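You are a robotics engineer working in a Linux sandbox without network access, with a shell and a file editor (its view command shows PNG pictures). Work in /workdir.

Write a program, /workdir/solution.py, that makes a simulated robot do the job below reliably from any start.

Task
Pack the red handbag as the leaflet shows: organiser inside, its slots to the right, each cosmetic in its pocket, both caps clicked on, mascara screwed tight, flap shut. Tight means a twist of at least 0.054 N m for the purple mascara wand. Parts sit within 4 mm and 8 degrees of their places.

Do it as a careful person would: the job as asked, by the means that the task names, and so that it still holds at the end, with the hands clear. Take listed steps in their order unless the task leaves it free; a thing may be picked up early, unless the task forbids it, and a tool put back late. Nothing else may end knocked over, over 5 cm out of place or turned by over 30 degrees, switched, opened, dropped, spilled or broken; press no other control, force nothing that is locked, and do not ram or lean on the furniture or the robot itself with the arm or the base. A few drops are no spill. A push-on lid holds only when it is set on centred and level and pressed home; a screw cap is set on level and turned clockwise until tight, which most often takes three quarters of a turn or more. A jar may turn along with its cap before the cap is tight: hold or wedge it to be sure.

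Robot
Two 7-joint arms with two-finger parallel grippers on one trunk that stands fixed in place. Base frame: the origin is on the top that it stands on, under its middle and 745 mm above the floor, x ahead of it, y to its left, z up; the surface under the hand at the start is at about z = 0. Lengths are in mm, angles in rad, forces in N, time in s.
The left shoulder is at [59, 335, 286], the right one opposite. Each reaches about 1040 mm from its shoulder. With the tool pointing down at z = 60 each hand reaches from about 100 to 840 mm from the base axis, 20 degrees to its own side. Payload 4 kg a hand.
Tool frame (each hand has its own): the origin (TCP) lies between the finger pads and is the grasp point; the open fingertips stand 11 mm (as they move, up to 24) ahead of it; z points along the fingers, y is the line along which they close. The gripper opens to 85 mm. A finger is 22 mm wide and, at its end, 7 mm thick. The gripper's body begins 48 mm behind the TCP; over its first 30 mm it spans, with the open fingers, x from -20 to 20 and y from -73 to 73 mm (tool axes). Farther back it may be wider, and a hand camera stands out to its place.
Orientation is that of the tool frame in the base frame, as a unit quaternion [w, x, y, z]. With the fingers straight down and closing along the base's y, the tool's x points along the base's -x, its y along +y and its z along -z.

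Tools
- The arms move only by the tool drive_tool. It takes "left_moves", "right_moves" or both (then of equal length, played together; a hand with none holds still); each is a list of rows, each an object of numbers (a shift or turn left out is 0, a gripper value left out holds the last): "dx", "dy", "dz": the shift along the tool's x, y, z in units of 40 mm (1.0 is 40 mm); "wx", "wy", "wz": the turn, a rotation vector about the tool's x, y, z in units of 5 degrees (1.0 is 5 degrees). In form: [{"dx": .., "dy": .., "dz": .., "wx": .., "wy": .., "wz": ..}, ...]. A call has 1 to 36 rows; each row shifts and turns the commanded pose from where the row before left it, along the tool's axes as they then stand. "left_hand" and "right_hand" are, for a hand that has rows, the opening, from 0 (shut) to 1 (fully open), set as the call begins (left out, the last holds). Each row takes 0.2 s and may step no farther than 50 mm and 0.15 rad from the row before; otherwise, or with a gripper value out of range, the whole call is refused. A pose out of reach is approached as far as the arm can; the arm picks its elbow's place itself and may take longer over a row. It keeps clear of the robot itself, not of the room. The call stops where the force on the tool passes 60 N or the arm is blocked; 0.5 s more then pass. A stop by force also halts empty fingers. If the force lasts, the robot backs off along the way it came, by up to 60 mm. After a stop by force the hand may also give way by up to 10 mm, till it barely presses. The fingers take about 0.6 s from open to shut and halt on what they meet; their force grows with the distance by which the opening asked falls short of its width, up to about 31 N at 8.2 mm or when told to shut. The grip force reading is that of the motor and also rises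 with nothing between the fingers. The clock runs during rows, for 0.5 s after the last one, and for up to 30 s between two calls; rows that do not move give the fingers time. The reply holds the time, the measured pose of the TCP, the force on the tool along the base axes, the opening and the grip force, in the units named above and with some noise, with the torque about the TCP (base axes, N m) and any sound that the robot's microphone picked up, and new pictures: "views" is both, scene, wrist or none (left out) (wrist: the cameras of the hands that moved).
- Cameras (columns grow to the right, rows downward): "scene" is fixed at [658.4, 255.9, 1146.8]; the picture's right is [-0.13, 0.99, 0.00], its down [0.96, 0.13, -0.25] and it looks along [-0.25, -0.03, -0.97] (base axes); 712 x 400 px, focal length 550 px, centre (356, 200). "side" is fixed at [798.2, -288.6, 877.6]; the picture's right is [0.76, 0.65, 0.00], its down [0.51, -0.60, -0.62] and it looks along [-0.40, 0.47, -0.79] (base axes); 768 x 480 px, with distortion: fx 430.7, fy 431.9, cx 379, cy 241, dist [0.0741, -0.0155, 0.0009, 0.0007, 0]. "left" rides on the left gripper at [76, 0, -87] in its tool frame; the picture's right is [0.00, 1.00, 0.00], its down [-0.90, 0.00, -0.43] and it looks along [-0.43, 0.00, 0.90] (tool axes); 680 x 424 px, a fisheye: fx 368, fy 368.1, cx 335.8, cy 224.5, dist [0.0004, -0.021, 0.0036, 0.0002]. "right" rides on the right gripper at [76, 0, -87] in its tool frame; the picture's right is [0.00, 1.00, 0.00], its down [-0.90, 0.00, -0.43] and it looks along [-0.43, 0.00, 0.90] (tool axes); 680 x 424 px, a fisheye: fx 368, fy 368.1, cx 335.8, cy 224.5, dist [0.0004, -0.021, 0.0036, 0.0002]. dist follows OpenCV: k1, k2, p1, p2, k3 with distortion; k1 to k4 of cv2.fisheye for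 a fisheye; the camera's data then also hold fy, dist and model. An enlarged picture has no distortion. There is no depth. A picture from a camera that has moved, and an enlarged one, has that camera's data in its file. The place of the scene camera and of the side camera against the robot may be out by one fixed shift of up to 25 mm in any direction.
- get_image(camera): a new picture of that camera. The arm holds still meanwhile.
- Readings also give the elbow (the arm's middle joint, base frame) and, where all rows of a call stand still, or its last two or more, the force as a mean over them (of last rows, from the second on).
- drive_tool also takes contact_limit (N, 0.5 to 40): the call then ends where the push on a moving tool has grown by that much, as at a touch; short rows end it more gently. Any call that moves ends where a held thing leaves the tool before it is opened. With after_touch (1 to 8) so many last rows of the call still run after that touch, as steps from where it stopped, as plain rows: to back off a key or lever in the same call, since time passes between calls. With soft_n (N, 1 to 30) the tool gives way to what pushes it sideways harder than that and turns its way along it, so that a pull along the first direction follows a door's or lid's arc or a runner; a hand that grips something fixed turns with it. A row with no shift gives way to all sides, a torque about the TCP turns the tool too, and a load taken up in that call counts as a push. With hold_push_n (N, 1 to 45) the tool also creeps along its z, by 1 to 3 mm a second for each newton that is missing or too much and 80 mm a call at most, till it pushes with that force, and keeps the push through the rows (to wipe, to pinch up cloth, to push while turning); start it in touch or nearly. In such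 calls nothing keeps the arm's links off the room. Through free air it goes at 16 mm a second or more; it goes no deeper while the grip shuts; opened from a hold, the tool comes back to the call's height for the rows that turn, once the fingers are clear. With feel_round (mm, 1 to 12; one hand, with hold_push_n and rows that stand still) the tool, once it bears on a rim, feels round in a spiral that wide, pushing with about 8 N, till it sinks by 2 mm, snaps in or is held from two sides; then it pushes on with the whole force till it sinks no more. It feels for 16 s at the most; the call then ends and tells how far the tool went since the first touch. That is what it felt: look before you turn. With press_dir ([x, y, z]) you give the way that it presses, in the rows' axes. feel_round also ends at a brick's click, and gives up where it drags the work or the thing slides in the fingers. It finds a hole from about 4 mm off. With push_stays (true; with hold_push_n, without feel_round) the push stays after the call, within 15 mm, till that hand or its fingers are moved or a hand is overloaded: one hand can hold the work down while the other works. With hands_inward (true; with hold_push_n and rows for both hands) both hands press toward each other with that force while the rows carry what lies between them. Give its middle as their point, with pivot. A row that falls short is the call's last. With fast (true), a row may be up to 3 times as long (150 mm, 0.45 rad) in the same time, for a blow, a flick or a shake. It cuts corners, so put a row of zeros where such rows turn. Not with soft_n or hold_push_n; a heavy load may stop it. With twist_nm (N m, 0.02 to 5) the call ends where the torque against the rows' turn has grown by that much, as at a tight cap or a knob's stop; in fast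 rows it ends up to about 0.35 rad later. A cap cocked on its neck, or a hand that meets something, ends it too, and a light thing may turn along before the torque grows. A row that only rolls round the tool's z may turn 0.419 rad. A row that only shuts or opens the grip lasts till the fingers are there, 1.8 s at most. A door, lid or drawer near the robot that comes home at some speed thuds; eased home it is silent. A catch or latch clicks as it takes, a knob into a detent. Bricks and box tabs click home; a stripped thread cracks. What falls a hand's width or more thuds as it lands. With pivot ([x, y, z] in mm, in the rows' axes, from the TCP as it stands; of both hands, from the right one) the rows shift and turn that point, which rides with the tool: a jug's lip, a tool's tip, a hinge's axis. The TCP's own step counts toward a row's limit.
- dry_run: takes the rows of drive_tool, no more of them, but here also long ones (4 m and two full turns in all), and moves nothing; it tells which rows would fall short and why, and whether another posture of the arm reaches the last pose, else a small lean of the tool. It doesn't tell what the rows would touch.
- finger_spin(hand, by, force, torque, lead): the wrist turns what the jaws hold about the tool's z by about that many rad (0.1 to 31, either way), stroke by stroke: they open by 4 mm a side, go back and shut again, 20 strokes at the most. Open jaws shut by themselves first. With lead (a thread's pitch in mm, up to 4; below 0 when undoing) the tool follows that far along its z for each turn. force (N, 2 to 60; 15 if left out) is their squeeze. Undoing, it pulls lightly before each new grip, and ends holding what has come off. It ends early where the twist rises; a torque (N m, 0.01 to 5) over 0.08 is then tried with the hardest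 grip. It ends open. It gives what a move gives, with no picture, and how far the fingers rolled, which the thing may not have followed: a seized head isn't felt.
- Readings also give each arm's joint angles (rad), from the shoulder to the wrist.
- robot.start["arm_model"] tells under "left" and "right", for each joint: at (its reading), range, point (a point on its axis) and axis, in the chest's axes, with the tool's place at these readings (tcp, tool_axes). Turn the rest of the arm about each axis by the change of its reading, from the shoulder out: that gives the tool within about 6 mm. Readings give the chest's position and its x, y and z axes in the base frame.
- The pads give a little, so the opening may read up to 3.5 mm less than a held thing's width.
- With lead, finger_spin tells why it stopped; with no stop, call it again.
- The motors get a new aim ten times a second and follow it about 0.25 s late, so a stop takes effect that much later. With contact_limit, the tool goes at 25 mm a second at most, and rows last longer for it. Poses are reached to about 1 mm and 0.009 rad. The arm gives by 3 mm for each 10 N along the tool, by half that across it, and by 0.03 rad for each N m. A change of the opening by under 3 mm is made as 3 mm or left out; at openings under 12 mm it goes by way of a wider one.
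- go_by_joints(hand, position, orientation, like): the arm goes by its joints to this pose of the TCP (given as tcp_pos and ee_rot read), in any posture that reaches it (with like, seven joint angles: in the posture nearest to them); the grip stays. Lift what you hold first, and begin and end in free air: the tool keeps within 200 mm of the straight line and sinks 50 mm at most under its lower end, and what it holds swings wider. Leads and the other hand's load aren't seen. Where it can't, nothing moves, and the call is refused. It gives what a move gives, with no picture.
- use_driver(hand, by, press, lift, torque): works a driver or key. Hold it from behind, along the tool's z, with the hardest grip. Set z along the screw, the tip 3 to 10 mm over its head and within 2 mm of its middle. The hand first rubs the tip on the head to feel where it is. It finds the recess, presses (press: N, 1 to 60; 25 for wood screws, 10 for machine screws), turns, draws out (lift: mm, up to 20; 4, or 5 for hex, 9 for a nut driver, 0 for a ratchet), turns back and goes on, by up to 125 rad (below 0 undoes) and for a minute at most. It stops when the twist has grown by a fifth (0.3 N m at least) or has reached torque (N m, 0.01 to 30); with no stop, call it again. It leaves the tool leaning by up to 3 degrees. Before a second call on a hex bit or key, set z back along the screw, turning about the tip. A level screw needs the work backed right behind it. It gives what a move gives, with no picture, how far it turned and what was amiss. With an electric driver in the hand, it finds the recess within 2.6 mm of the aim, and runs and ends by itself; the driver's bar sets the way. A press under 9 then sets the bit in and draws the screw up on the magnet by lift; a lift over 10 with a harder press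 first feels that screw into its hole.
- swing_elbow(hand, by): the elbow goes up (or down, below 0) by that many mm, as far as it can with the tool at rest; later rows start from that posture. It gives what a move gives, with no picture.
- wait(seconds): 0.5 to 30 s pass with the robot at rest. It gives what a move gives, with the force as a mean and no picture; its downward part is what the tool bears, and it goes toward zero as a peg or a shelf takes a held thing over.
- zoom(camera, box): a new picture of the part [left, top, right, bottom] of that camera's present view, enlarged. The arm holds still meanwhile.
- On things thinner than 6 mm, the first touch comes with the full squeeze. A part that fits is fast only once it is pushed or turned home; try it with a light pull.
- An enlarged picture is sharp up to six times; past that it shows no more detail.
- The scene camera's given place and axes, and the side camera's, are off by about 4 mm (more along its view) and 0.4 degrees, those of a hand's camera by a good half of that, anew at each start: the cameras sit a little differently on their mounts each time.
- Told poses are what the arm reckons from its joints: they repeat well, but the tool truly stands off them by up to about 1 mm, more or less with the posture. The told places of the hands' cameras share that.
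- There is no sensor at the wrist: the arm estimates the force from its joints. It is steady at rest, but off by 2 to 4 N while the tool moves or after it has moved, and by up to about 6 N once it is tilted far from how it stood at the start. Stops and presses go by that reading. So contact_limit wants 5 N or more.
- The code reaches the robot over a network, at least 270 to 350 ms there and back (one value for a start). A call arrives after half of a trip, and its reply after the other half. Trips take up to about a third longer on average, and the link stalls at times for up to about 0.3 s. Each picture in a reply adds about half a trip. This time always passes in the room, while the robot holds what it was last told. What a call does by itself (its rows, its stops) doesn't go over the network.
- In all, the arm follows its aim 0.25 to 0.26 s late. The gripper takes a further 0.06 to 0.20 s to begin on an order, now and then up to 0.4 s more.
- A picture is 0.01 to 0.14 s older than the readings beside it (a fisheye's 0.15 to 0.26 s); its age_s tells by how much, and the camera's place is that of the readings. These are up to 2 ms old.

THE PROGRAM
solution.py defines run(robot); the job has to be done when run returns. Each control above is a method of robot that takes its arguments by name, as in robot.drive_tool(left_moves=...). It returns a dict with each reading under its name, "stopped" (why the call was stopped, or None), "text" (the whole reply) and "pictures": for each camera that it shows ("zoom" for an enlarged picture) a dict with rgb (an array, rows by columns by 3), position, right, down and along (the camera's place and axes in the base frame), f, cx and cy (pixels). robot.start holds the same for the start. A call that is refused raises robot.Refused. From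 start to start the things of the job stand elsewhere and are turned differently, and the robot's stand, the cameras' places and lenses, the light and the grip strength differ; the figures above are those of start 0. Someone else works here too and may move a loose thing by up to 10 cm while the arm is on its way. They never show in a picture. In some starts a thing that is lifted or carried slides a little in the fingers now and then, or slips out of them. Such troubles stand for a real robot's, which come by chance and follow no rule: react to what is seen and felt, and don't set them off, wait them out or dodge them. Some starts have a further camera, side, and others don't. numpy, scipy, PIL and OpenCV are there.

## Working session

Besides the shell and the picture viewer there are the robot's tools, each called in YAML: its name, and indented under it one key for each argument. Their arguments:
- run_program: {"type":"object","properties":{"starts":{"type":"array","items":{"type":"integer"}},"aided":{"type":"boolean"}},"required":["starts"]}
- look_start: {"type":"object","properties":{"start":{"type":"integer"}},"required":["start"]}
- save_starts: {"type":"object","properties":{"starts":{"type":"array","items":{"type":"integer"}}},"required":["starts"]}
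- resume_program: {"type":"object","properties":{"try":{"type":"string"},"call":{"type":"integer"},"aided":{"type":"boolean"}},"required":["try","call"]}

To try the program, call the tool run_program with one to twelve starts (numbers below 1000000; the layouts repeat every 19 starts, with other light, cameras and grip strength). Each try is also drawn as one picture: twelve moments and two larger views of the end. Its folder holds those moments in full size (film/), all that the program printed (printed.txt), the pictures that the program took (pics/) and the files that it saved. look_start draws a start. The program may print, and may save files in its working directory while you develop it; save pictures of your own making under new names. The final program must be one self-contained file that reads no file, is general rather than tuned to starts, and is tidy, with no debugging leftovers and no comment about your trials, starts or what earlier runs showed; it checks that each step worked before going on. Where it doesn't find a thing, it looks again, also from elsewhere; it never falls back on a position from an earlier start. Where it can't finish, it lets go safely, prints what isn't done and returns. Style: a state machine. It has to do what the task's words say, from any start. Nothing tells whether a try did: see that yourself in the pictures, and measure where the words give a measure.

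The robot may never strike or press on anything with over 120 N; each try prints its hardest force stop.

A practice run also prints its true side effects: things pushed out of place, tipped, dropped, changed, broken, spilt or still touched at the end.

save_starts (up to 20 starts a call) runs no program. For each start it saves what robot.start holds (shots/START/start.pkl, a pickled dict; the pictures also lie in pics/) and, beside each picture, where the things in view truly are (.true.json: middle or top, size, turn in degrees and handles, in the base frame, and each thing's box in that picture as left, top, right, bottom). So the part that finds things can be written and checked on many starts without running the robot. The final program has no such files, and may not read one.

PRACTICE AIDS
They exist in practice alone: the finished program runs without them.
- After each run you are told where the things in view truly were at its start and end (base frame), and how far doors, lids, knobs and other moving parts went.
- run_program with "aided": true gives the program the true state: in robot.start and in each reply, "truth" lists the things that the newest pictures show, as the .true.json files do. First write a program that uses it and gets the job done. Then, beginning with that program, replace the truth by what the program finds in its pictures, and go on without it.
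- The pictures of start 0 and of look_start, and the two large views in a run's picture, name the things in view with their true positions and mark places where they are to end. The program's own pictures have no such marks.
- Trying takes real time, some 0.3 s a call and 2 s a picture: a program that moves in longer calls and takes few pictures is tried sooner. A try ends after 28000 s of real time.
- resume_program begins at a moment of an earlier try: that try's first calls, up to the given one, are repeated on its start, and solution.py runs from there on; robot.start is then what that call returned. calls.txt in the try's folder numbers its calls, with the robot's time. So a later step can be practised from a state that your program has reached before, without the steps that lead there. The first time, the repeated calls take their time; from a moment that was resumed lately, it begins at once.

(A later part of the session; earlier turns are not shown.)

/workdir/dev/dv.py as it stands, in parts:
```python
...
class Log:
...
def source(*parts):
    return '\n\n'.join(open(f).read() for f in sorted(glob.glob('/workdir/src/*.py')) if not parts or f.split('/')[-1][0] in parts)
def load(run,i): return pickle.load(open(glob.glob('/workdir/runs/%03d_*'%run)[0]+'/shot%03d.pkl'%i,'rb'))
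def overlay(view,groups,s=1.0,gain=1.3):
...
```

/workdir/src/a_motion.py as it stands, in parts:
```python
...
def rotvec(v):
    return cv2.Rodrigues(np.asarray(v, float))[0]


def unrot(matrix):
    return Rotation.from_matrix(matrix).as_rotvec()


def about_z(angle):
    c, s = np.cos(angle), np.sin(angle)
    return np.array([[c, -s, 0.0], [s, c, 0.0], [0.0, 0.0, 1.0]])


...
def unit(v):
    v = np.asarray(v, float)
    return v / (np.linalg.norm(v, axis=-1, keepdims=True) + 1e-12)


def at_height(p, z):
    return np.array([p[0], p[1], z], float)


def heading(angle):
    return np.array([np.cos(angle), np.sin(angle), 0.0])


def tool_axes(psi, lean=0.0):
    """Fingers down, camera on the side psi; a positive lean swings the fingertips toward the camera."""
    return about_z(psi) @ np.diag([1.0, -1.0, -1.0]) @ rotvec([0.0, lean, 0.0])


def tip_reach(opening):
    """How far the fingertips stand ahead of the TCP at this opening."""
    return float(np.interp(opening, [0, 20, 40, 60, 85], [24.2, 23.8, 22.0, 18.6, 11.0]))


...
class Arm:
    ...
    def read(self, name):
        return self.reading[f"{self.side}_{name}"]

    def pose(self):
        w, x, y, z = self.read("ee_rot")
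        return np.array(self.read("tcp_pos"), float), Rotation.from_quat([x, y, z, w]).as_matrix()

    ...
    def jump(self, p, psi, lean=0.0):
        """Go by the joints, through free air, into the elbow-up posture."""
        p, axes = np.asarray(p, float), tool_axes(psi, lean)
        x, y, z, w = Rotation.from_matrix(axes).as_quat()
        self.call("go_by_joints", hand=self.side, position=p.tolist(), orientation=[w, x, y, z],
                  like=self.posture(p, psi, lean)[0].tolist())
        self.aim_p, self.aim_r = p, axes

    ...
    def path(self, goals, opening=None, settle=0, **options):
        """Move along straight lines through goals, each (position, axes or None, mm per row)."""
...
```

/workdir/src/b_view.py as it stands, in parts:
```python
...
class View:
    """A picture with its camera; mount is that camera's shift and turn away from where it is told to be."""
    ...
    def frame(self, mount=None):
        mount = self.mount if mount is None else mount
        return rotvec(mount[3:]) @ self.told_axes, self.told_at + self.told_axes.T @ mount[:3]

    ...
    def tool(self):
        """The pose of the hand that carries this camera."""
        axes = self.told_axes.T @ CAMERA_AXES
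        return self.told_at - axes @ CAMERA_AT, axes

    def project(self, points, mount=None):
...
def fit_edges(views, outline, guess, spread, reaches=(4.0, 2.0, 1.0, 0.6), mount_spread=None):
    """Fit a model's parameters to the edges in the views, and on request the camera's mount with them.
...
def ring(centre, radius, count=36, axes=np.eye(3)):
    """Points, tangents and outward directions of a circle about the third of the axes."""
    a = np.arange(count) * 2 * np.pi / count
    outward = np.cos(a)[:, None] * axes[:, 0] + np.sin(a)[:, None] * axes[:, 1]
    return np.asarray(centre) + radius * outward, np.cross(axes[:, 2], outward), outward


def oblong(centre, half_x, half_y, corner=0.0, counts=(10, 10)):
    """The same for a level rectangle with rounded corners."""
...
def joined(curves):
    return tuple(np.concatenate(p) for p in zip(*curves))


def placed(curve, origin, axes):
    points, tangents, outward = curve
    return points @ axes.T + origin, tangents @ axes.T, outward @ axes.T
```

View /workdir/my/a.png

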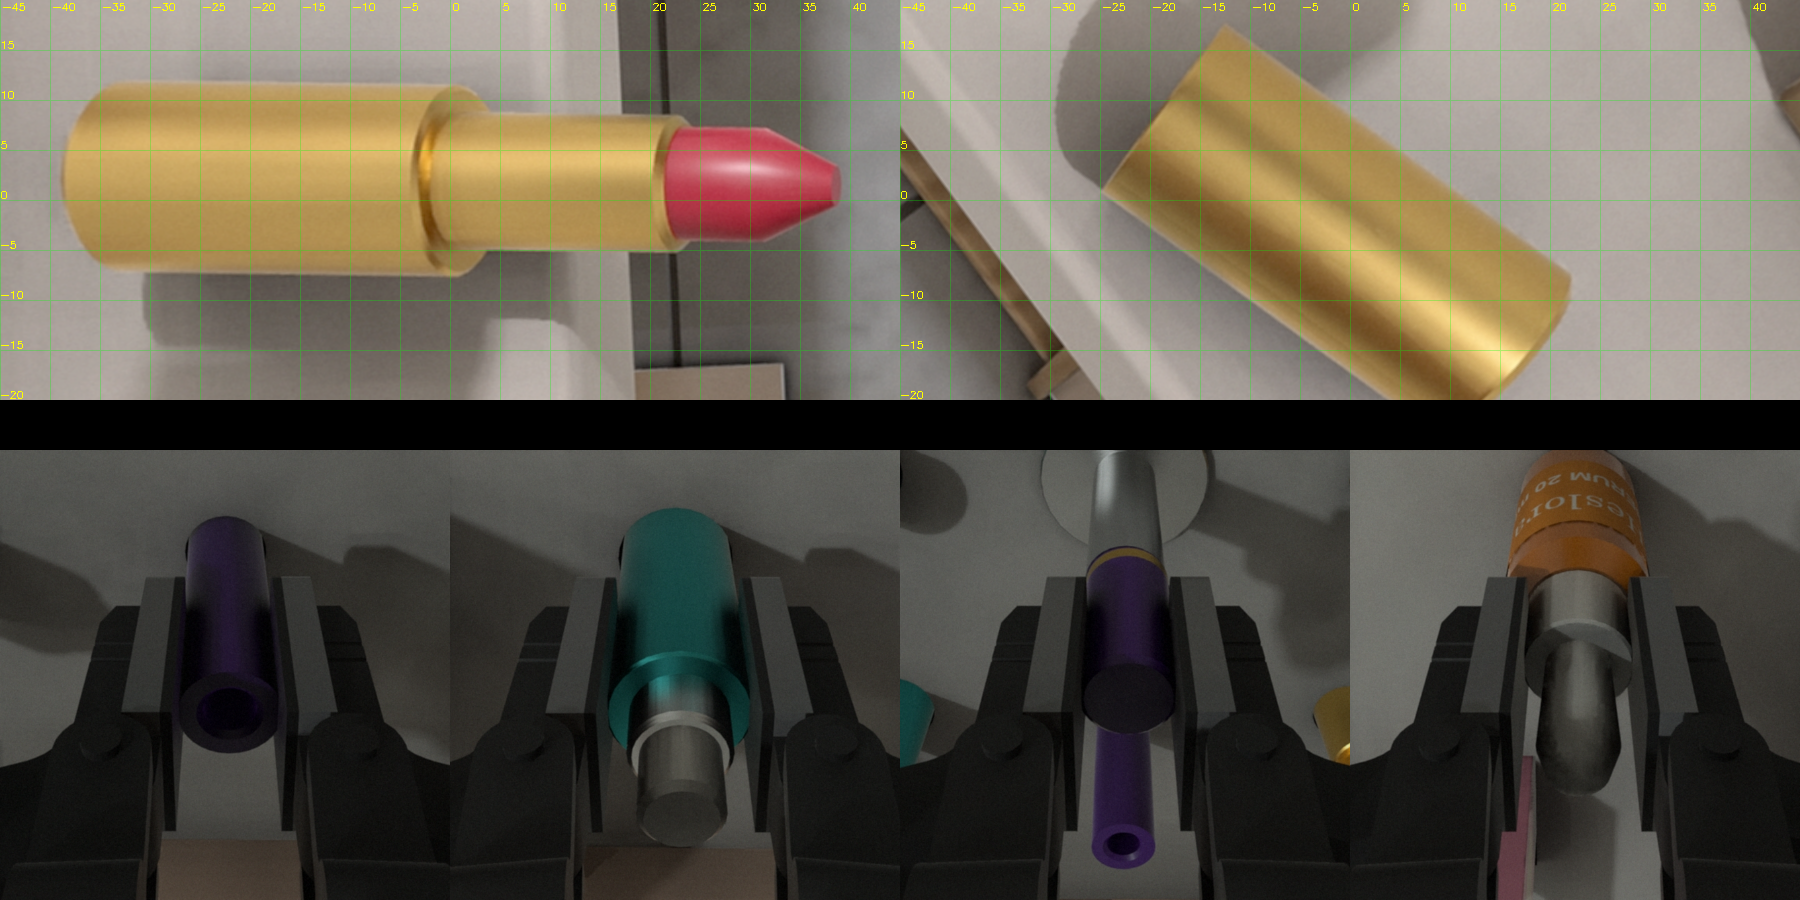

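```bash
cd /workdir; cat > src/c_models.py <<'E'
# ---------------------------------------------------------------- the things of the job
# The bag's frame has x toward its front and y toward the right end of the leaflet's drawings.

BOARD_TOP, HOLE_FLOOR, RIM = 22.0, 10.0, 137.0
BOARD_AT, BOARD_HALF = np.array([-10.0, 0.0, 0.0]), (160.0, 380.0)
BAG_HALF, BAG_CORNER, BAG_WALL, BAG_FLOOR = (44.2, 123.6), 28.0, 3.0, 25.0
HINGE, FLAP_OPEN = np.array([-46.0, 0.0, 140.0]), np.radians(172.0)
FLAP_LONG, FLAP_LIP, FLAP_HALF = 96.0, 66.0, 127.0
DECK, TAB_TOP, POCKET_DEPTH = 35.0, 100.0, 30.0
STAND_AT = np.array([95.0, -260.0, 0.0])

GOLD, RED, PURPLE = np.array([0.5, 0.3, -0.8]), np.array([0.9, -0.7, -0.2]), np.array([0.2, -0.8, 0.6])
TEAL, ORANGE, PINK = np.array([-0.9, 0.5, 0.4]), np.array([0.8, 0.0, -0.8]), np.array([0.8, -0.8, 0.0])


class Turned:
    """A round thing, as sections (from, to, radius at from, radius at to, colour) along its axis."""

    def __init__(self, name, colour, sections, grip):
        self.name, self.colour, self.sections, self.grip = name, colour, sections, grip
        self.length = sections[-1][1]
        self.radius = max(s[2] for s in sections)
        self.heights = np.array([z for s in sections for z in (s[0] + 1e-3, s[1] - 1e-3)])
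        self.radii = np.array([r for s in sections for r in s[2:4]])
        self.half = (self.radius, self.radius)

    def width_at(self, z):
        return 2 * float(np.interp(z, self.heights, self.radii))

    def distance(self, q):
        """Roughly the signed distance of points given in the thing's own frame."""
        side = np.hypot(q[..., 0], q[..., 1])
        return np.min([np.maximum(side - max(s[2:4]), np.maximum(s[0] - q[..., 2], q[..., 2] - s[1]))
                       for s in self.sections], 0)

    def hulls(self):
        return [(np.r_[ring([0, 0, z0], r0, 12)[0], ring([0, 0, z1], r1, 12)[0]], sense)
                for z0, z1, r0, r1, sense in self.sections]

    def outline(self, eye, hide):
        """The contour as seen from eye, all in the thing's own frame."""
        groups, away = [], max(np.hypot(eye[0], eye[1]), self.radius + 0.5)
        toward = np.arctan2(eye[1], eye[0])
        for k, (z0, z1, r0, r1, sense) in enumerate(self.sections):
            share = np.linspace(0, 1, max(2, int((z1 - z0) / 2.5)) + 2)[1:-1, None]
            curves, visible = [], []
            for side in (-1, 1):
                out = heading(toward + side * np.arccos(r0 / away))
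                points = (z0 + share * (z1 - z0)) * UP + (r0 + share * (r1 - r0)) * out
                tangent = unit((z1 - z0) * UP + (r1 - r0) * out)
                curves.append((points, np.tile(tangent, (len(share), 1)), np.tile(out, (len(share), 1))))
                visible.append(np.full(len(share), r0 == r1 and away > r0 + 3))
            below = self.sections[k - 1][3] if k else 0.0
            above = self.sections[k + 1][2] if k + 1 < len(self.sections) else 0.0
            for z, r, face, step in ((z0, r0, -1.0, r0 - below), (z1, r1, 1.0, r1 - above)):
                if step > 1.0:
                    points, tangents, out = ring([0, 0, z - 0.3 * face], r - 0.2, 32)
                    curves.append((points, tangents, out + face * UP))
                    visible.append(((eye - points) * out).sum(1) * (eye[2] - z) * face < 0)
            curve, visible = joined(curves), np.concatenate(visible)
            if hide:
                visible &= unhidden(curve[0] + 0.5 * curve[2], eye, self.distance, self.length + 10, 1.5)
            groups.append((*curve, sense, visible))
        return groups


class Slab:
    """A flat box that stands on its edge, long along its x."""

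    def __init__(self, name, colour, sense, half, length, grip):
        self.name, self.colour, self.sense, self.half, self.length, self.grip = name, colour, sense, half, length, grip
        self.radius = float(np.hypot(*half))

    def distance(self, q):
        return box_distance(q, *self.half, 0.0, self.length)

    def hulls(self):
        return [(box_corners(*self.half, 0.0, self.length), self.sense)]

    def outline(self, eye, hide):
        half, middle = np.array([*self.half, self.length / 2]), UP * self.length / 2
        curves, visible = [], []
        for k in range(3):
            along, first, second = np.roll(np.eye(3), -k, 0)
            s = np.linspace(-1, 1, max(4, int(half[k] / 1.5)))[:, None] * (half[k] - 2.0)
            for a in (first, -first):
                for b in (second, -second):
                    centre = middle + (a + b) * half
                    curves.append((centre + s * along, np.tile(along, (len(s), 1)), np.tile(a + b, (len(s), 1))))
                    visible.append(np.full(len(s), ((eye - centre) @ a) * ((eye - centre) @ b) < 0))
        return [(*joined(curves), self.sense, np.concatenate(visible))]


LIPSTICK = Turned("lipstick", "gold", [(0, 34, 9.5, 9.5, GOLD), (34, 56.5, 6.9, 6.9, GOLD), (56.5, 65, 5.7, 5.7, RED),
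                                       (65, 71, 5.7, 2.0, RED)], grip=43.0)
MASCARA = Turned("mascara", "purple", [(0, 62, 8.0, 8.0, PURPLE)], grip=46.0)
PERFUME = Turned("perfume", "teal", [(0, 56, 11.5, 11.5, TEAL), (56, 68, 7.6, 7.6, None), (68, 80, 6.2, 6.2, None)],
                 grip=44.0)
SERUM = Turned("serum", "orange", [(0, 50, 14.0, 14.0, ORANGE), (50, 55, 13.0, 9.0, ORANGE), (55, 69, 9.5, 9.5, None),
                                   (69, 93, 6.0, 6.0, None)], grip=57.0)
LIPSTICK_CAP = Turned("lipstick cap", "gold", [(0, 42, 9.5, 9.5, GOLD)], grip=28.0)
PERFUME_CAP = Turned("perfume cap", "teal", [(0, 26, 11.5, 11.5, TEAL)], grip=10.0)
WAND = Turned("mascara wand", "purple", [(0, 18, 2.6, 2.6, DARKER), (18, 48, 1.6, 1.6, DARKER),
                                         (48, 83, 8.0, 8.0, PURPLE)], grip=62.0)
CARTON = Slab("highlighter carton", "pink", PINK, (23.0, 8.0), 72.0, grip=56.0)
COMPACT = Slab("blusher compact", "black", DARKER, (22.0, 6.0), 60.0, grip=46.0)

POCKETS = {LIPSTICK: -96.0, MASCARA: -64.0, PERFUME: -31.0, SERUM: 33.0, CARTON: 69.0, COMPACT: 101.0}
RESTS = {LIPSTICK: (15, -330, 10), MASCARA: (15, -260, 10), PERFUME: (15, -190, 10), LIPSTICK_CAP: (95, -330, 10),
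         WAND: (95, -260, 28), PERFUME_CAP: (95, -190, 22), SERUM: (60, 200, 22), CARTON: (-50, 220, 10),
         COMPACT: (-50, 300, 10)}
PLAY = 0.4


def box_distance(q, half_x, half_y, low, high, corner=0.0):
    flat = np.abs(q[..., :2]) - [half_x - corner, half_y - corner]
    side = np.linalg.norm(np.maximum(flat, 0), axis=-1) + np.minimum(flat.max(-1), 0) - corner
    height = np.maximum(low - q[..., 2], q[..., 2] - high)
    return np.hypot(np.maximum(side, 0), np.maximum(height, 0)) + np.minimum(np.maximum(side, height), 0)


def box_corners(half_x, half_y, low, high):
    return np.array([[x, y, z] for x in (-half_x, half_x) for y in (-half_y, half_y) for z in (low, high)])


def unhidden(points, eye, distance, reach, step):
    lines = points[:, None] + unit(eye - points)[:, None] * np.arange(step, reach, step)[None, :, None]
    return distance(lines).min(1) > 0


class Place:
    """Where a thing is: its origin and its axes."""

    def __init__(self, origin, axes):
        self.origin, self.axes = np.array(origin, float), np.array(axes, float)

    @classmethod
    def level(cls, x, y, z, yaw=0.0):
        return cls([x, y, z], about_z(yaw))

    @property
    def yaw(self):
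        return float(np.arctan2(self.axes[1, 0], self.axes[0, 0]))

    @property
    def axis(self):
        return self.axes[:, 2]

    def out(self, q):
        return np.asarray(q, float) @ self.axes.T + self.origin

    def within(self, p):
        return (np.asarray(p, float) - self.origin) @ self.axes

    def nudged(self, change):
        """Shifted, and turned about its origin, by amounts along its own axes."""
        return Place(self.out(change[:3]), self.axes @ rotvec(change[3:]))

    def __matmul__(self, inner):
        return Place(self.out(inner.origin), self.axes @ inner.axes)

    def inverse(self):
        return Place(self.within(np.zeros(3)), self.axes.T)


def mouth(thing, centre):
    """The edge of the pocket or hole that takes this thing."""
    if isinstance(thing, Slab):
        return oblong(centre, thing.half[0] + 0.5, thing.half[1] + 0.55, counts=(5, 12))
    return ring(centre, thing.radius + PLAY)


class Organiser:
    name, colour, length, half, radius = "organiser", "beige", TAB_TOP, (33.0, 116.0), 118.0
    mouths = joined([mouth(thing, [0, y, DECK]) for thing, y in POCKETS.items()])
    border = oblong([0, 0, DECK], 33.0, 116.0, 16.5, (6, 36))

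    def distance(self, q):
        return np.minimum(box_distance(q, 33, 116, 0, DECK, 16.5), box_distance(q, 22, 5, DECK, TAB_TOP))

    def hulls(self):
        border = oblong([0, 0, 0], 33.0, 116.0, 16.5, (1, 4))[0]
        return [(np.r_[border, border + DECK * UP], None), (box_corners(22, 5, DECK, TAB_TOP), None)]

    def outline(self, eye, hide):
        facing_away = ((self.border[0] - eye) * self.border[2]).sum(1) > 0
        groups = [(*self.mouths, DARKER, np.ones(len(self.mouths[0]), bool)), (*self.border, None, facing_away)]
        if hide:
            for points, _, _, _, visible in groups:
                visible &= unhidden(points, eye, lambda q: box_distance(q, 23, 6, 0, TAB_TOP + 1), 110, 3.0)
        return groups


class Bag:
    name, colour = "handbag", "red"
    rim = oblong([0, 0, RIM - 0.7], *BAG_HALF, BAG_CORNER, (10, 40))

    def __init__(self):
        self.flap = FLAP_OPEN

    def flap_place(self, angle=None):
        return Place(HINGE, rotvec([0, -(self.flap if angle is None else angle), 0]))

    def flap_distance(self, q):
        q = self.flap_place().within(q)
        return np.minimum(box_distance(q - [FLAP_LONG / 2, 0, 0], FLAP_LONG / 2, FLAP_HALF, -2.5, 2.5),
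                          box_distance(q - [FLAP_LONG - 2.5, 0, 0], 2.5, FLAP_HALF, -FLAP_LIP, 0))

    def distance(self, q):
        inside = box_distance(q, BAG_HALF[0] - BAG_WALL, BAG_HALF[1] - BAG_WALL, BAG_FLOOR, 999, BAG_CORNER - BAG_WALL)
        shell = np.maximum(box_distance(q, *BAG_HALF, BOARD_TOP, RIM, BAG_CORNER), -inside)
        return np.minimum(shell, self.flap_distance(q))

    def hulls(self):
        rim = oblong([0, 0, 0], *BAG_HALF, BAG_CORNER, (1, 5))[0]
        flap = self.flap_place()
        parts = [np.r_[rim + BOARD_TOP * UP, rim + RIM * UP]]
        for y in (-0.75, -0.25, 0.25, 0.75):
            parts.append(flap.out(box_corners(FLAP_LONG / 2, FLAP_HALF / 4, -2, 2) + [FLAP_LONG / 2, y * FLAP_HALF, 0]))
            parts.append(flap.out(box_corners(2, FLAP_HALF / 4, -FLAP_LIP, 0) + [FLAP_LONG - 2, y * FLAP_HALF, 0]))
        return [(part, RED) for part in parts]

    def outline(self, eye, hide):
        points, _, outward = self.rim
        visible = (((points - eye) * outward).sum(1) > 0) & (points[:, 0] > -30)
        return [(*self.rim, RED, visible)]


ORGANISER = Organiser()


def finger_distance(q, opening):
    """Signed distance to the fingers and their nearest links, in the tool's frame."""
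    back, out = tip_reach(opening) - q[..., 2], np.abs(q[..., 1]) - opening / 2
    thick = np.interp(back, [0, 6, 6.5, 39, 44, 48, 110], [7, 7, 13.3, 13.3, 28, 32, 50])
    wide = np.interp(back, [37, 38, 60, 66], [11, 14, 15, 20])
    return np.maximum.reduce([-back, -out, out - thick, np.abs(q[..., 0]) - wide])


def hand_points(opening):
    """Points on the outside of the hand and wrist, in the tool's frame."""
    tip, half = tip_reach(opening), opening / 2
    profile = [(half, tip, 11), (half + 7, tip, 11), (half + 7, tip - 6.5, 11), (half + 13.3, tip - 7, 11),
               (half + 13.3, tip - 39, 11), (half + 28, tip - 44, 12), (half + 32, tip - 49, 14),
               (66 + opening / 12, -68 - opening / 6, 12), (42, -95, 20)]
    inner = [(half, tip, 11), (half, tip - 38, 11), (half + 3, tip - 45, 15), (20, -50, 19), (20, -80, 20)]
    points = []
    for line in (profile, inner):
        for a, b in zip(np.array(line[:-1]), np.array(line[1:])):
            for share in np.linspace(0, 1, int(np.linalg.norm(b - a) / 5) + 2):
                y, z, x = a + share * (b - a)
                points += [(x * across, y * side, z) for across in (-1, -0.5, 0, 0.5, 1) for side in (-1, 1)]
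    for z in np.arange(-88, -320, -16):
        points += ring([0, 0, z], 39 if z > -170 else 47, 16)[0].tolist()
    for x0, x1, y, z0, z1 in ((-20, 20, 20, -47, -47), (-56, -30, 18, -84, -128), (60, 102, 22, -79, -124),
                              (40, 86, 46, -124, -175)):
        points += [(x, s, z) for x in np.linspace(x0, x1, 5) for s in np.linspace(-y, y, 5) for z in np.linspace(z0, z1, 3)]
    return np.unique(np.round(points, 1), axis=0)


def outline_of(thing, place, view, hide, screen=None):
    """A thing's outline in the base frame; screen gives the distance to whatever else may hide it."""
    groups = []
    for *curve, sense, visible in thing.outline(place.within(view.eye), hide):
        points, tangents, outward = placed(curve, place.origin, place.axes)
        if hide and screen is not None and visible.any():
            visible = visible.copy()
            visible[visible] = unhidden(points[visible] + 0.8 * outward[visible], view.eye,
                                        lambda p: screen(p, view), 220, 2.5)
        groups.append((points, tangents, outward, sense, visible))
    return groups


def fit_place(views, thing, guess, spread, screen=None, reaches=(4.0, 2.0, 1.0, 0.6), mount_spread=None):
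    """Refine a thing's place; spread says how far it may shift along and turn about each of its axes."""
    free = np.flatnonzero(spread)

    def moved(values):
        change = np.zeros(6)
        change[free] = values
        return guess.nudged(change)

    values, share = fit_edges(views, lambda v, view, hide: outline_of(thing, moved(v), view, hide, screen),
                              np.zeros(len(free)), np.array(spread, float)[free], reaches, mount_spread)
    return moved(values), share
E
cat > dev/exp.py <<'E'
import sys; sys.path.insert(0,'/workdir/dev')
from dv import *
exec(source('a','b','c'))
rad=np.radians
NAMES={LIPSTICK:'gold lipstick',MASCARA:'purple mascara',PERFUME:'teal perfume spray',SERUM:'orange serum bottle',LIPSTICK_CAP:'gold lipstick cap',PERFUME_CAP:'teal perfume cap',WAND:'purple mascara wand',CARTON:'pink highlighter carton',COMPACT:'black blusher compact',ORGANISER:'beige organiser'}
class X:
    def __init__(s,robot,mount=None):
        s.robot=Log(robot); s.L=Arm(s.robot,'left'); s.R=Arm(s.robot,'right'); s.T=s.robot.truth; s.mount=np.zeros(6) if mount is None else np.array(mount); s.k=0
        s.fish=pickle.load(open('/workdir/shots/0/start.pkl','rb'))['pictures']['left']
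    def true(s,th):
        t=s.T[NAMES[th]]; return Place.level(*t['centre'][:2],t['foot_top_z'][0],rad(t['yaw']-90))
    def bag(s):
        t=s.T['red handbag']; return Place.level(*t['centre'][:2],0,rad(t['yaw']-90))
    def zoom(s,pts,m=12):
        v=View(s.fish,np.zeros(6)); tp,ta=s.L.pose(); v.told_axes=CAMERA_AXES@ta.T; v.told_at=tp+ta@CAMERA_AT
        c=v.project(np.array(pts,float)); lo=np.maximum(c.min(0)-m,0); hi=np.minimum(c.max(0)+m,[680,424])
        v=View(s.robot.zoom(camera='left',box=[*map(float,lo),*map(float,hi)])['pictures']['zoom'],s.mount); v.opening=s.L.opening; return v
    def screen(s,p,view):
        return finger_distance(Place(*view.tool()).within(p),view.opening)-0.5
    def draw(s,view,*pairs):
        g=[]
        for th,pl in pairs: g+=outline_of(th,pl,view,True,s.screen)
        cv2.imwrite('ov%02d.png'%s.k,overlay(view,g)); s.k+=1
    def travel(s,p,psi,z=250,**k):
        ax=tool_axes(psi); L=s.L
        return L.path([(at_height(L.aim_p,max(z,L.aim_p[2])),None,40),(at_height(p,max(z,p[2])),ax,45),(p,ax,40)],**k)
    def tell(s,*ths):
        s.robot.get_image(camera='left')
        for th in ths: print('TRUE',s.T[NAMES.get(th,th)])
def corners(th,pl): return pl.out(np.concatenate([h[0] for h in th.hulls()]))
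E
cat > solution.py <<'E'
exec(open('/workdir/dev/exp.py').read())
def run(robot):
    x=X(robot); L=x.L
    x.R.jump([330,-400,400],0.); L.jump([330,290,330],0.)
    bag=x.bag(); V=[]
    for psi in (0,-1.5,-2.9):
        o=x.true(ORGANISER); x.travel(at_height(o.origin-40*heading(psi),230),psi,230,settle=2); V.append(x.zoom(corners(ORGANISER,o)))
    o,sh=fit_place(V,ORGANISER,o,[3,3,0,0,0,.03],x.screen,(6,4,2,1,.6),[3,3,3,.006,.006,.006]); print('org',o.origin,o.yaw,sh,list(x.mount))
    x.travel(at_height(o.origin,190),o.yaw,230,opening=30,settle=2)
    o=x.true(ORGANISER); v=x.zoom(corners(ORGANISER,o)); o,sh=fit_place([v],ORGANISER,o,[3,3,0,0,0,.03],x.screen); print('org',o.origin,o.yaw,sh)
    L.go(o.out([0,0,96]),tool_axes(o.yaw),step=20,settle=2); L.grip(0)
    rel=Place(L.aim_p,L.aim_r).inverse()@o
    x.travel(at_height(bag.origin,260),bag.yaw,310,settle=2)
    h=Place(*L.pose())@rel
    v=x.zoom(corners(ORGANISER,h)); h2,sh=fit_place([v],ORGANISER,h,[3,1,3,.01,.05,.01],x.screen); print('held',h.within(h2.origin),np.degrees(unrot(h.axes.T@h2.axes)),sh)
    B=Bag(); b2,sh=fit_place([v],B,bag,[3,3,0,0,0,.02],x.screen); print('bag',b2.origin,b2.yaw,sh); x.draw(v,(ORGANISER,h2),(B,b2))
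    L.go(at_height(bag.origin,140),step=25); L.go(at_height(bag.origin,105),step=4,contact_limit=6); print(L.pose()[0][2]-96)
    L.grip(30); L.go(at_height(bag.origin,230),step=30,settle=2)
    x.tell(ORGANISER)
    o=x.true(ORGANISER); v=x.zoom(corners(ORGANISER,o)); o,sh=fit_place([v],ORGANISER,o,[3,3,3,0,0,.03],x.screen); print('org',o.origin,o.yaw,sh); x.draw(v,(ORGANISER,o))
    for th in (PERFUME,MASCARA,LIPSTICK):
        t=x.true(th); psi=bag.yaw if th is PERFUME else bag.yaw-rad(90)
        w=th.width_at(th.grip+4)
        x.travel(at_height(t.origin,150),psi,230,opening=w+14,settle=2)
        v=x.zoom(corners(th,t)); t,sh=fit_place([v],th,t,[3,3,0,0,0,0],x.screen); print(th.name,t.origin,sh); x.draw(v,(th,t))
        L.go(t.out([0,0,th.grip+23.7]),step=20,settle=2); L.grip(0)
        rel=Place(L.aim_p,L.aim_r).inverse()@t
        goal=o.out([0,POCKETS[th],DECK]); psi=o.yaw+rad(90); up=th.grip+23.7
        x.travel(goal+[0,0,up+25],psi,260,settle=3)
        h=Place(*L.pose())@rel
        v=x.zoom(np.r_[corners(th,h),o.out([[-30,-116,DECK],[30,-116,DECK],[30,-15,DECK],[-30,-15,DECK]])])
        h2,sh=fit_place([v],th,h,[1,1,1,.02,.02,0],x.screen); print('held',h2.origin-h.origin,np.degrees(unrot(h2.axes@h.axes.T)),sh)
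        o2,sh=fit_place([v],ORGANISER,o,[2,2,0.5,0,0,.005],x.screen,(2,1,.6)); print('org',o2.origin,o2.yaw,sh); x.draw(v,(ORGANISER,o2),(th,h2))
        d=o2.out([0,POCKETS[th],DECK])-h2.origin; print('shift',d)
        L.go(L.aim_p+[d[0],d[1],d[2]+4],step=15,settle=2)
        L.go(at_height(L.aim_p,93+23.7),step=3,contact_limit=6)
        L.grip(w+5); L.go(at_height(L.aim_p,200),step=25); x.tell(th,ORGANISER)
E
```

```text
(no output)
```

run_program:
  starts: [17]
  aided: true

```text
start 17: the program ran to its end; ended at 125 s after 53 calls; force stops 0; side effects: none; picture: runs/010_start17/film.png
truly, at the start (base frame, mm): red handbag middle [348.0, 287.0, 80.0], turned 89.0 degrees; beige organiser middle [240.0, 30.0, 72.0], turned 89.0 degrees; gold lipstick middle [359.0, -43.0, 46.0], turned 89.0 degrees; purple mascara middle [360.0, 27.0, 41.0], turned 89.0 degrees; teal perfume spray middle [361.0, 97.0, 50.0], turned 89.0 degrees; orange serum bottle middle [411.0, 486.0, 69.0], turned 89.0 degrees; pink highlighter carton middle [301.0, 507.0, 46.0], turned 89.0 degrees; black blusher compact middle [302.0, 587.0, 40.0], turned 89.0 degrees; gold lipstick cap middle [439.0, -44.0, 31.0], turned 89.0 degrees; purple mascara wand middle [440.0, 26.0, 70.0], turned 89.0 degrees; teal perfume cap middle [441.0, 96.0, 35.0], turned 89.0 degrees; steel wand stand middle [440.0, 26.0, 49.0], turned 89.0 degrees; red handbag flap middle [238.0, 288.0, 163.0], turned to 172.0 degrees (shut 0.0, open 172.0); white work board middle [338.0, 287.0, 11.0], turned 89.0 degrees
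truly, at the end (base frame, mm): red handbag middle [348.0, 287.0, 80.0], turned 89.0 degrees; beige organiser middle [351.0, 287.0, 78.0], turned 89.0 degrees; gold lipstick middle [349.0, 191.0, 71.0], turned -91.0 degrees; purple mascara middle [350.0, 224.0, 66.0], turned -91.0 degrees; teal perfume spray middle [350.0, 256.0, 75.0], turned 179.0 degrees; orange serum bottle middle [411.0, 486.0, 69.0], turned 89.0 degrees; pink highlighter carton middle [301.0, 507.0, 46.0], turned 89.0 degrees; black blusher compact middle [302.0, 587.0, 40.0], turned 89.0 degrees; gold lipstick cap middle [439.0, -44.0, 31.0], turned 89.0 degrees; purple mascara wand middle [440.0, 26.0, 70.0], turned 89.0 degrees; teal perfume cap middle [441.0, 96.0, 35.0], turned 89.0 degrees; red handbag flap middle [238.0, 288.0, 163.0], turned to 172.0 degrees (shut 0.0, open 172.0); white work board middle [338.0, 287.0, 11.0], turned 89.0 degrees; steel wand stand middle [440.0, 26.0, 49.0], turned 89.0 degrees
truly, parts that move: red handbag flap turns from 0 (shut) to 172 (open) degrees: 172 at the start, 172 to 172 on the way, 172 at the end
 l 36  [348.2, 223.6, 158.1] F [1.4, 0.3, -0.8] M [0.21, 0.21, 0.25] op 15.1 22.0   t 90.1
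 #37 shot 11 left
held [-0.35  0.01  0.  ] [-0.03  0.06 -0.  ] 0.4897959183673469
org [350.08 287.18  28.14] -0.015763746102760063 0.2391304347826087
shift [  1.18  -0.44 -25.27]
 #38 drive l 4  [349.8, 222.5, 136.8] F [-1.5, -0.8, 1.2] M [0.33, -0.23, 0.12] op 15.1 22.1   t 92.3
 #39 drive l 7 {'contact_limit': 6} [349.7, 223.0, 115.8] F [1.4, -0.5, 0.8] M [0.28, 0.22, 0.08] op 15.1 22.0   t 94.5
 #40 drive l 1 {'left_hand': 0.24705882352941178} [350.0, 222.6, 116.3] F [0.8, -0.1, 0.5] M [0.13, 0.14, 0.1] op 20.4 0.0   t 96.3
 #41 drive l 4  [349.4, 223.1, 199.9] F [-0.2, 1.3, -1.3] M [-0.17, -0.03, 0.18] op 20.4 0.0   t 97.9
 #42 shot 12 left
TRUE {'name': 'purple mascara', 'centre': [350.0, 224.0, 66.0], 'size': [16.0, 16.0, 62.0], 'yaw': -91.0, 'tilt': 0, 'foot_top_z': [35.0, 97.0]}
TRUE {'name': 'beige organiser', 'centre': [351.0, 287.0, 78.0], 'size': [232.0, 66.0, 100.0], 'yaw': 89.0, 'tilt': 0, 'foot_top_z': [28.0, 128.0]}
 #43 drive l 30 {'left_hand': 0.3270588235294118} [359.6, -42.6, 149.9] F [-0.5, -0.9, 0.2] M [0.4, -0.07, 0.22] op 27.5 0.0   t 105.2
 #44 shot 13 left
lipstick [358.23 -41.92  10.  ] 0.65625
 #45 drive l 6  [358.8, -42.5, 76.4] F [-0.1, 0.2, -0.7] M [0.19, -0.03, 0.06] op 27.5 0.1   t 107.8
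 #46 drive l 1 {'left_hand': 0.0} [358.8, -42.5, 76.6] F [-0.3, 0.2, -0.5] M [0.19, -0.03, 0.06] op 13.7 21.9   t 109.2
 #47 drive l 36  [348.5, 191.0, 154.8] F [-0.2, 0.4, 0.6] M [0.13, 0.02, -0.1] op 13.7 21.0   t 117.2
 #48 shot 14 left
held [-0.52  0.52 -0.23] [ 0.11  0.22 -0.  ] 0.8103448275862069
org [349.88 287.93  28.32] -0.015763314782630624 0.45569620253164556
shift [  0.22   0.84 -24.63]
 #49 drive l 4  [348.5, 191.5, 134.3] F [-1.5, 0.5, 1.1] M [0.13, -0.28, 0.02] op 13.7 22.1   t 119.4
 #50 drive l 6 {'contact_limit': 6} [348.7, 191.6, 116.1] F [0.3, -0.3, 0.0] M [0.19, 0.11, 0.16] op 13.7 21.7   t 121.5
 #51 drive l 1 {'left_hand': 0.2211764705882353} [349.0, 191.4, 116.4] F [0.3, -0.3, 0.1] M [0.2, 0.11, 0.15] op 18.5 0.0   t 123.2
 #52 drive l 4  [348.7, 191.8, 200.7] F [0.7, 0.1, -1.5] M [0.12, 0.07, -0.01] op 18.5 0.1   t 124.8
 #53 shot 15 left
TRUE {'name': 'gold lipstick', 'centre': [349.0, 191.0, 71.0], 'size': [19.0, 19.0, 71.0], 'yaw': -91.0, 'tilt': 0, 'foot_top_z': [35.0, 106.0]}
TRUE {'name': 'beige organiser', 'centre': [351.0, 287.0, 78.0], 'size': [232.0, 66.0, 100.0], 'yaw': 89.0, 'tilt': 0, 'foot_top_z': [28.0, 128.0]}
```

```bash
cd /workdir; ls; ls src dev runs; wc -l src/* dev/*; cat src/a_motion.py
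```

```text
dev
my
pics
runs
shots
show_truth.py
solution.py
src
start0
dev:
__pycache__
base.py
cam.py
dv.py
exp.py
kin.py
m1.py
m2.py
m3.py
mont.py

runs:
002_start16
003_start0
004_start12
005_start17
006_start17
007_start12
008_start12
009_start4
010_start17

src:
a_motion.py
b_view.py
c_models.py
    183 src/a_motion.py
    176 src/b_view.py
    285 src/c_models.py
      0 dev/__pycache__
     69 dev/base.py
     25 dev/cam.py
     46 dev/dv.py
     30 dev/exp.py
     19 dev/kin.py
     18 dev/m1.py
     13 dev/m2.py
      9 dev/m3.py
     18 dev/mont.py
    891 total
import cv2
import numpy as np
from scipy.optimize import least_squares
from scipy.spatial.transform import Rotation

UP = np.array([0.0, 0.0, 1.0])


# ---------------------------------------------------------------- geometry

def rotvec(v):
    return cv2.Rodrigues(np.asarray(v, float))[0]


def unrot(matrix):
    return Rotation.from_matrix(matrix).as_rotvec()


def about_z(angle):
    c, s = np.cos(angle), np.sin(angle)
    return np.array([[c, -s, 0.0], [s, c, 0.0], [0.0, 0.0, 1.0]])


def wrap(angle):
    return (angle + np.pi) % (2 * np.pi) - np.pi


def unit(v):
    v = np.asarray(v, float)
    return v / (np.linalg.norm(v, axis=-1, keepdims=True) + 1e-12)


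def at_height(p, z):
    return np.array([p[0], p[1], z], float)


def heading(angle):
    return np.array([np.cos(angle), np.sin(angle), 0.0])


def tool_axes(psi, lean=0.0):
    """Fingers down, camera on the side psi; a positive lean swings the fingertips toward the camera."""
    return about_z(psi) @ np.diag([1.0, -1.0, -1.0]) @ rotvec([0.0, lean, 0.0])


def tip_reach(opening):
    """How far the fingertips stand ahead of the TCP at this opening."""
    return float(np.interp(opening, [0, 20, 40, 60, 85], [24.2, 23.8, 22.0, 18.6, 11.0]))


# ---------------------------------------------------------------- arms

class Trouble(Exception):
    """A step did not work; the state machine decides whether to try it again."""


class Arm:
    """One arm, moved to absolute poses by keeping track of what it has been commanded."""

    def __init__(self, robot, side):
        self.robot, self.side = robot, side
        self.reading = robot.start
        model = robot.start["arm_model"][side]
        chest = np.array(robot.start["chest position"], float)
        self.home = np.array(model["at"])
        self.limits = np.array(model["range"])
        self.points = np.array(model["point"]) + chest
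        self.axes = unit(model["axis"])
        self.tcp = np.array(model["tcp"]) + chest
        self.tcp_axes = np.array(model["tool_axes"]).T
        self.shoulder = self.points[1]
        self.aim_p, self.aim_r = self.pose()
        self.heard = ""

    def read(self, name):
        return self.reading[f"{self.side}_{name}"]

    def pose(self):
        w, x, y, z = self.read("ee_rot")
        return np.array(self.read("tcp_pos"), float), Rotation.from_quat([x, y, z, w]).as_matrix()

    @property
    def opening(self):
        return self.read("opening")

    def call(self, name, **arguments):
        self.reading = getattr(self.robot, name)(**arguments)
        self.heard = self.reading["text"]
        return self.reading

    def forward(self, joints):
        turn, shift = np.eye(3), np.zeros(3)
        for point, axis, angle in zip(self.points, self.axes, joints - self.home):
            step = rotvec(axis * angle)
            shift = shift + turn @ (point - step @ point)
            turn = turn @ step
        return turn @ self.tcp + shift, turn @ self.tcp_axes

    def twist(self, p, psi):
        """The wrist's roll at this pose: zero with the camera facing away from the shoulder."""
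        return wrap(psi - np.arctan2(p[1] - self.shoulder[1], p[0] - self.shoulder[0]))

    def posture(self, p, psi, lean=0.0):
        """Joint angles with the elbow up for this pose, and by how much they miss it."""
        sign = 1.0 if self.side == "right" else -1.0
        azimuth = np.arctan2(p[1] - self.shoulder[1], p[0] - self.shoulder[0])
        low, high = self.limits[:, 0] + 0.08, self.limits[:, 1] - 0.08
        seed = np.clip([sign * azimuth, 0.5, 0, 1.7, 0, 0.9, sign * self.twist(p, psi)], low + 1e-3, high - 1e-3)
        axes = tool_axes(psi, lean)
        weights = np.array([0.1, 0.1, 1.0, 0.1, 0.3, 0.1, 0.05])

        def miss(joints):
            q, r = self.forward(joints)
            return np.r_[q - p, 300 * cv2.Rodrigues(r @ axes.T)[0].ravel(), weights * (joints - seed)]

        fit = least_squares(miss, seed, bounds=(low, high), max_nfev=40)
        return fit.x, float(np.linalg.norm(fit.fun[:6]))

    def reaches(self, p, psi, lean=0.0):
        return abs(self.twist(p, psi)) < 2.75 and self.posture(p, psi, lean)[1] < 1.0

    def jump(self, p, psi, lean=0.0):
        """Go by the joints, through free air, into the elbow-up posture."""
        p, axes = np.asarray(p, float), tool_axes(psi, lean)
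        x, y, z, w = Rotation.from_matrix(axes).as_quat()
        self.call("go_by_joints", hand=self.side, position=p.tolist(), orientation=[w, x, y, z],
                  like=self.posture(p, psi, lean)[0].tolist())
        self.aim_p, self.aim_r = p, axes

    def rows_to(self, start, goal, step):
        (p0, r0), (p1, r1) = start, goal
        psi0, psi1 = (np.arctan2(r[0, 1], -r[1, 1]) for r in (r0, r1))
        swing = wrap(psi1 - self.twist(p1, psi1) - psi0 + self.twist(p0, psi0))
        yaw = self.twist(p1, psi1) - self.twist(p0, psi0) + swing
        rest = unrot((about_z(yaw) @ r0).T @ r1)
        turn_step = min(0.14, 0.012 * step + 0.02)
        count = max(1, int(np.ceil(max(np.linalg.norm(p1 - p0) / step, (abs(yaw) + np.linalg.norm(rest)) / turn_step))))
        rows, now = [], r0
        for k in range(1, count + 1):
            then = about_z(yaw * k / count) @ r0 @ rotvec(rest * k / count)
            values = np.r_[now.T @ (p1 - p0) / count / 40.0, np.degrees(unrot(now.T @ then)) / 5.0]
            rows.append(dict(zip(("dx", "dy", "dz", "wx", "wy", "wz"), values.tolist())))
            now = then
        return rows

    def drive(self, rows, opening=None, **options):
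        """Play rows; tell whether they all ran as commanded."""
        if opening is not None:
            options[f"{self.side}_hand"] = float(np.clip(opening / 85.0, 0.0, 1.0))
        for first in range(0, len(rows), 36):
            reply = self.call("drive_tool", **{f"{self.side}_moves": rows[first:first + 36]}, **options)
            if reply["stopped"] or "out of reach" in reply["text"]:
                self.aim_p, self.aim_r = self.pose()
                return False
        return True

    def path(self, goals, opening=None, settle=0, **options):
        """Move along straight lines through goals, each (position, axes or None, mm per row)."""
        rows, now = [], (self.aim_p, self.aim_r)
        for p, axes, step in goals:
            goal = (np.asarray(p, float), now[1] if axes is None else axes)
            if np.linalg.norm(goal[0] - now[0]) > 0.02 or np.abs(goal[1] - now[1]).max() > 1e-4:
                rows += [{}] * bool(rows) + self.rows_to(now, goal, step)
            now = goal
        if not self.drive(rows + [{}] * max(settle, not rows), opening, **options):
            return False
        self.aim_p, self.aim_r = now
        p, axes = self.pose()
        if np.linalg.norm(p - self.aim_p) > 6.0 and not options:
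            self.aim_p, self.aim_r = p, axes
            return False
        if settle >= 2 and not options:
            self.aim_p = self.aim_p + 0.3 * (p - self.aim_p)
            self.aim_r = self.aim_r @ rotvec(0.3 * unrot(self.aim_r.T @ axes))
        return True

    def go(self, p, axes=None, step=45.0, **options):
        return self.path([(p, axes, step)], **options)

    def grip(self, opening):
        """Set the jaws and give the opening they came to."""
        self.drive([{}], opening)
        return self.openingwc: dev/__pycache__: Is a directory
```

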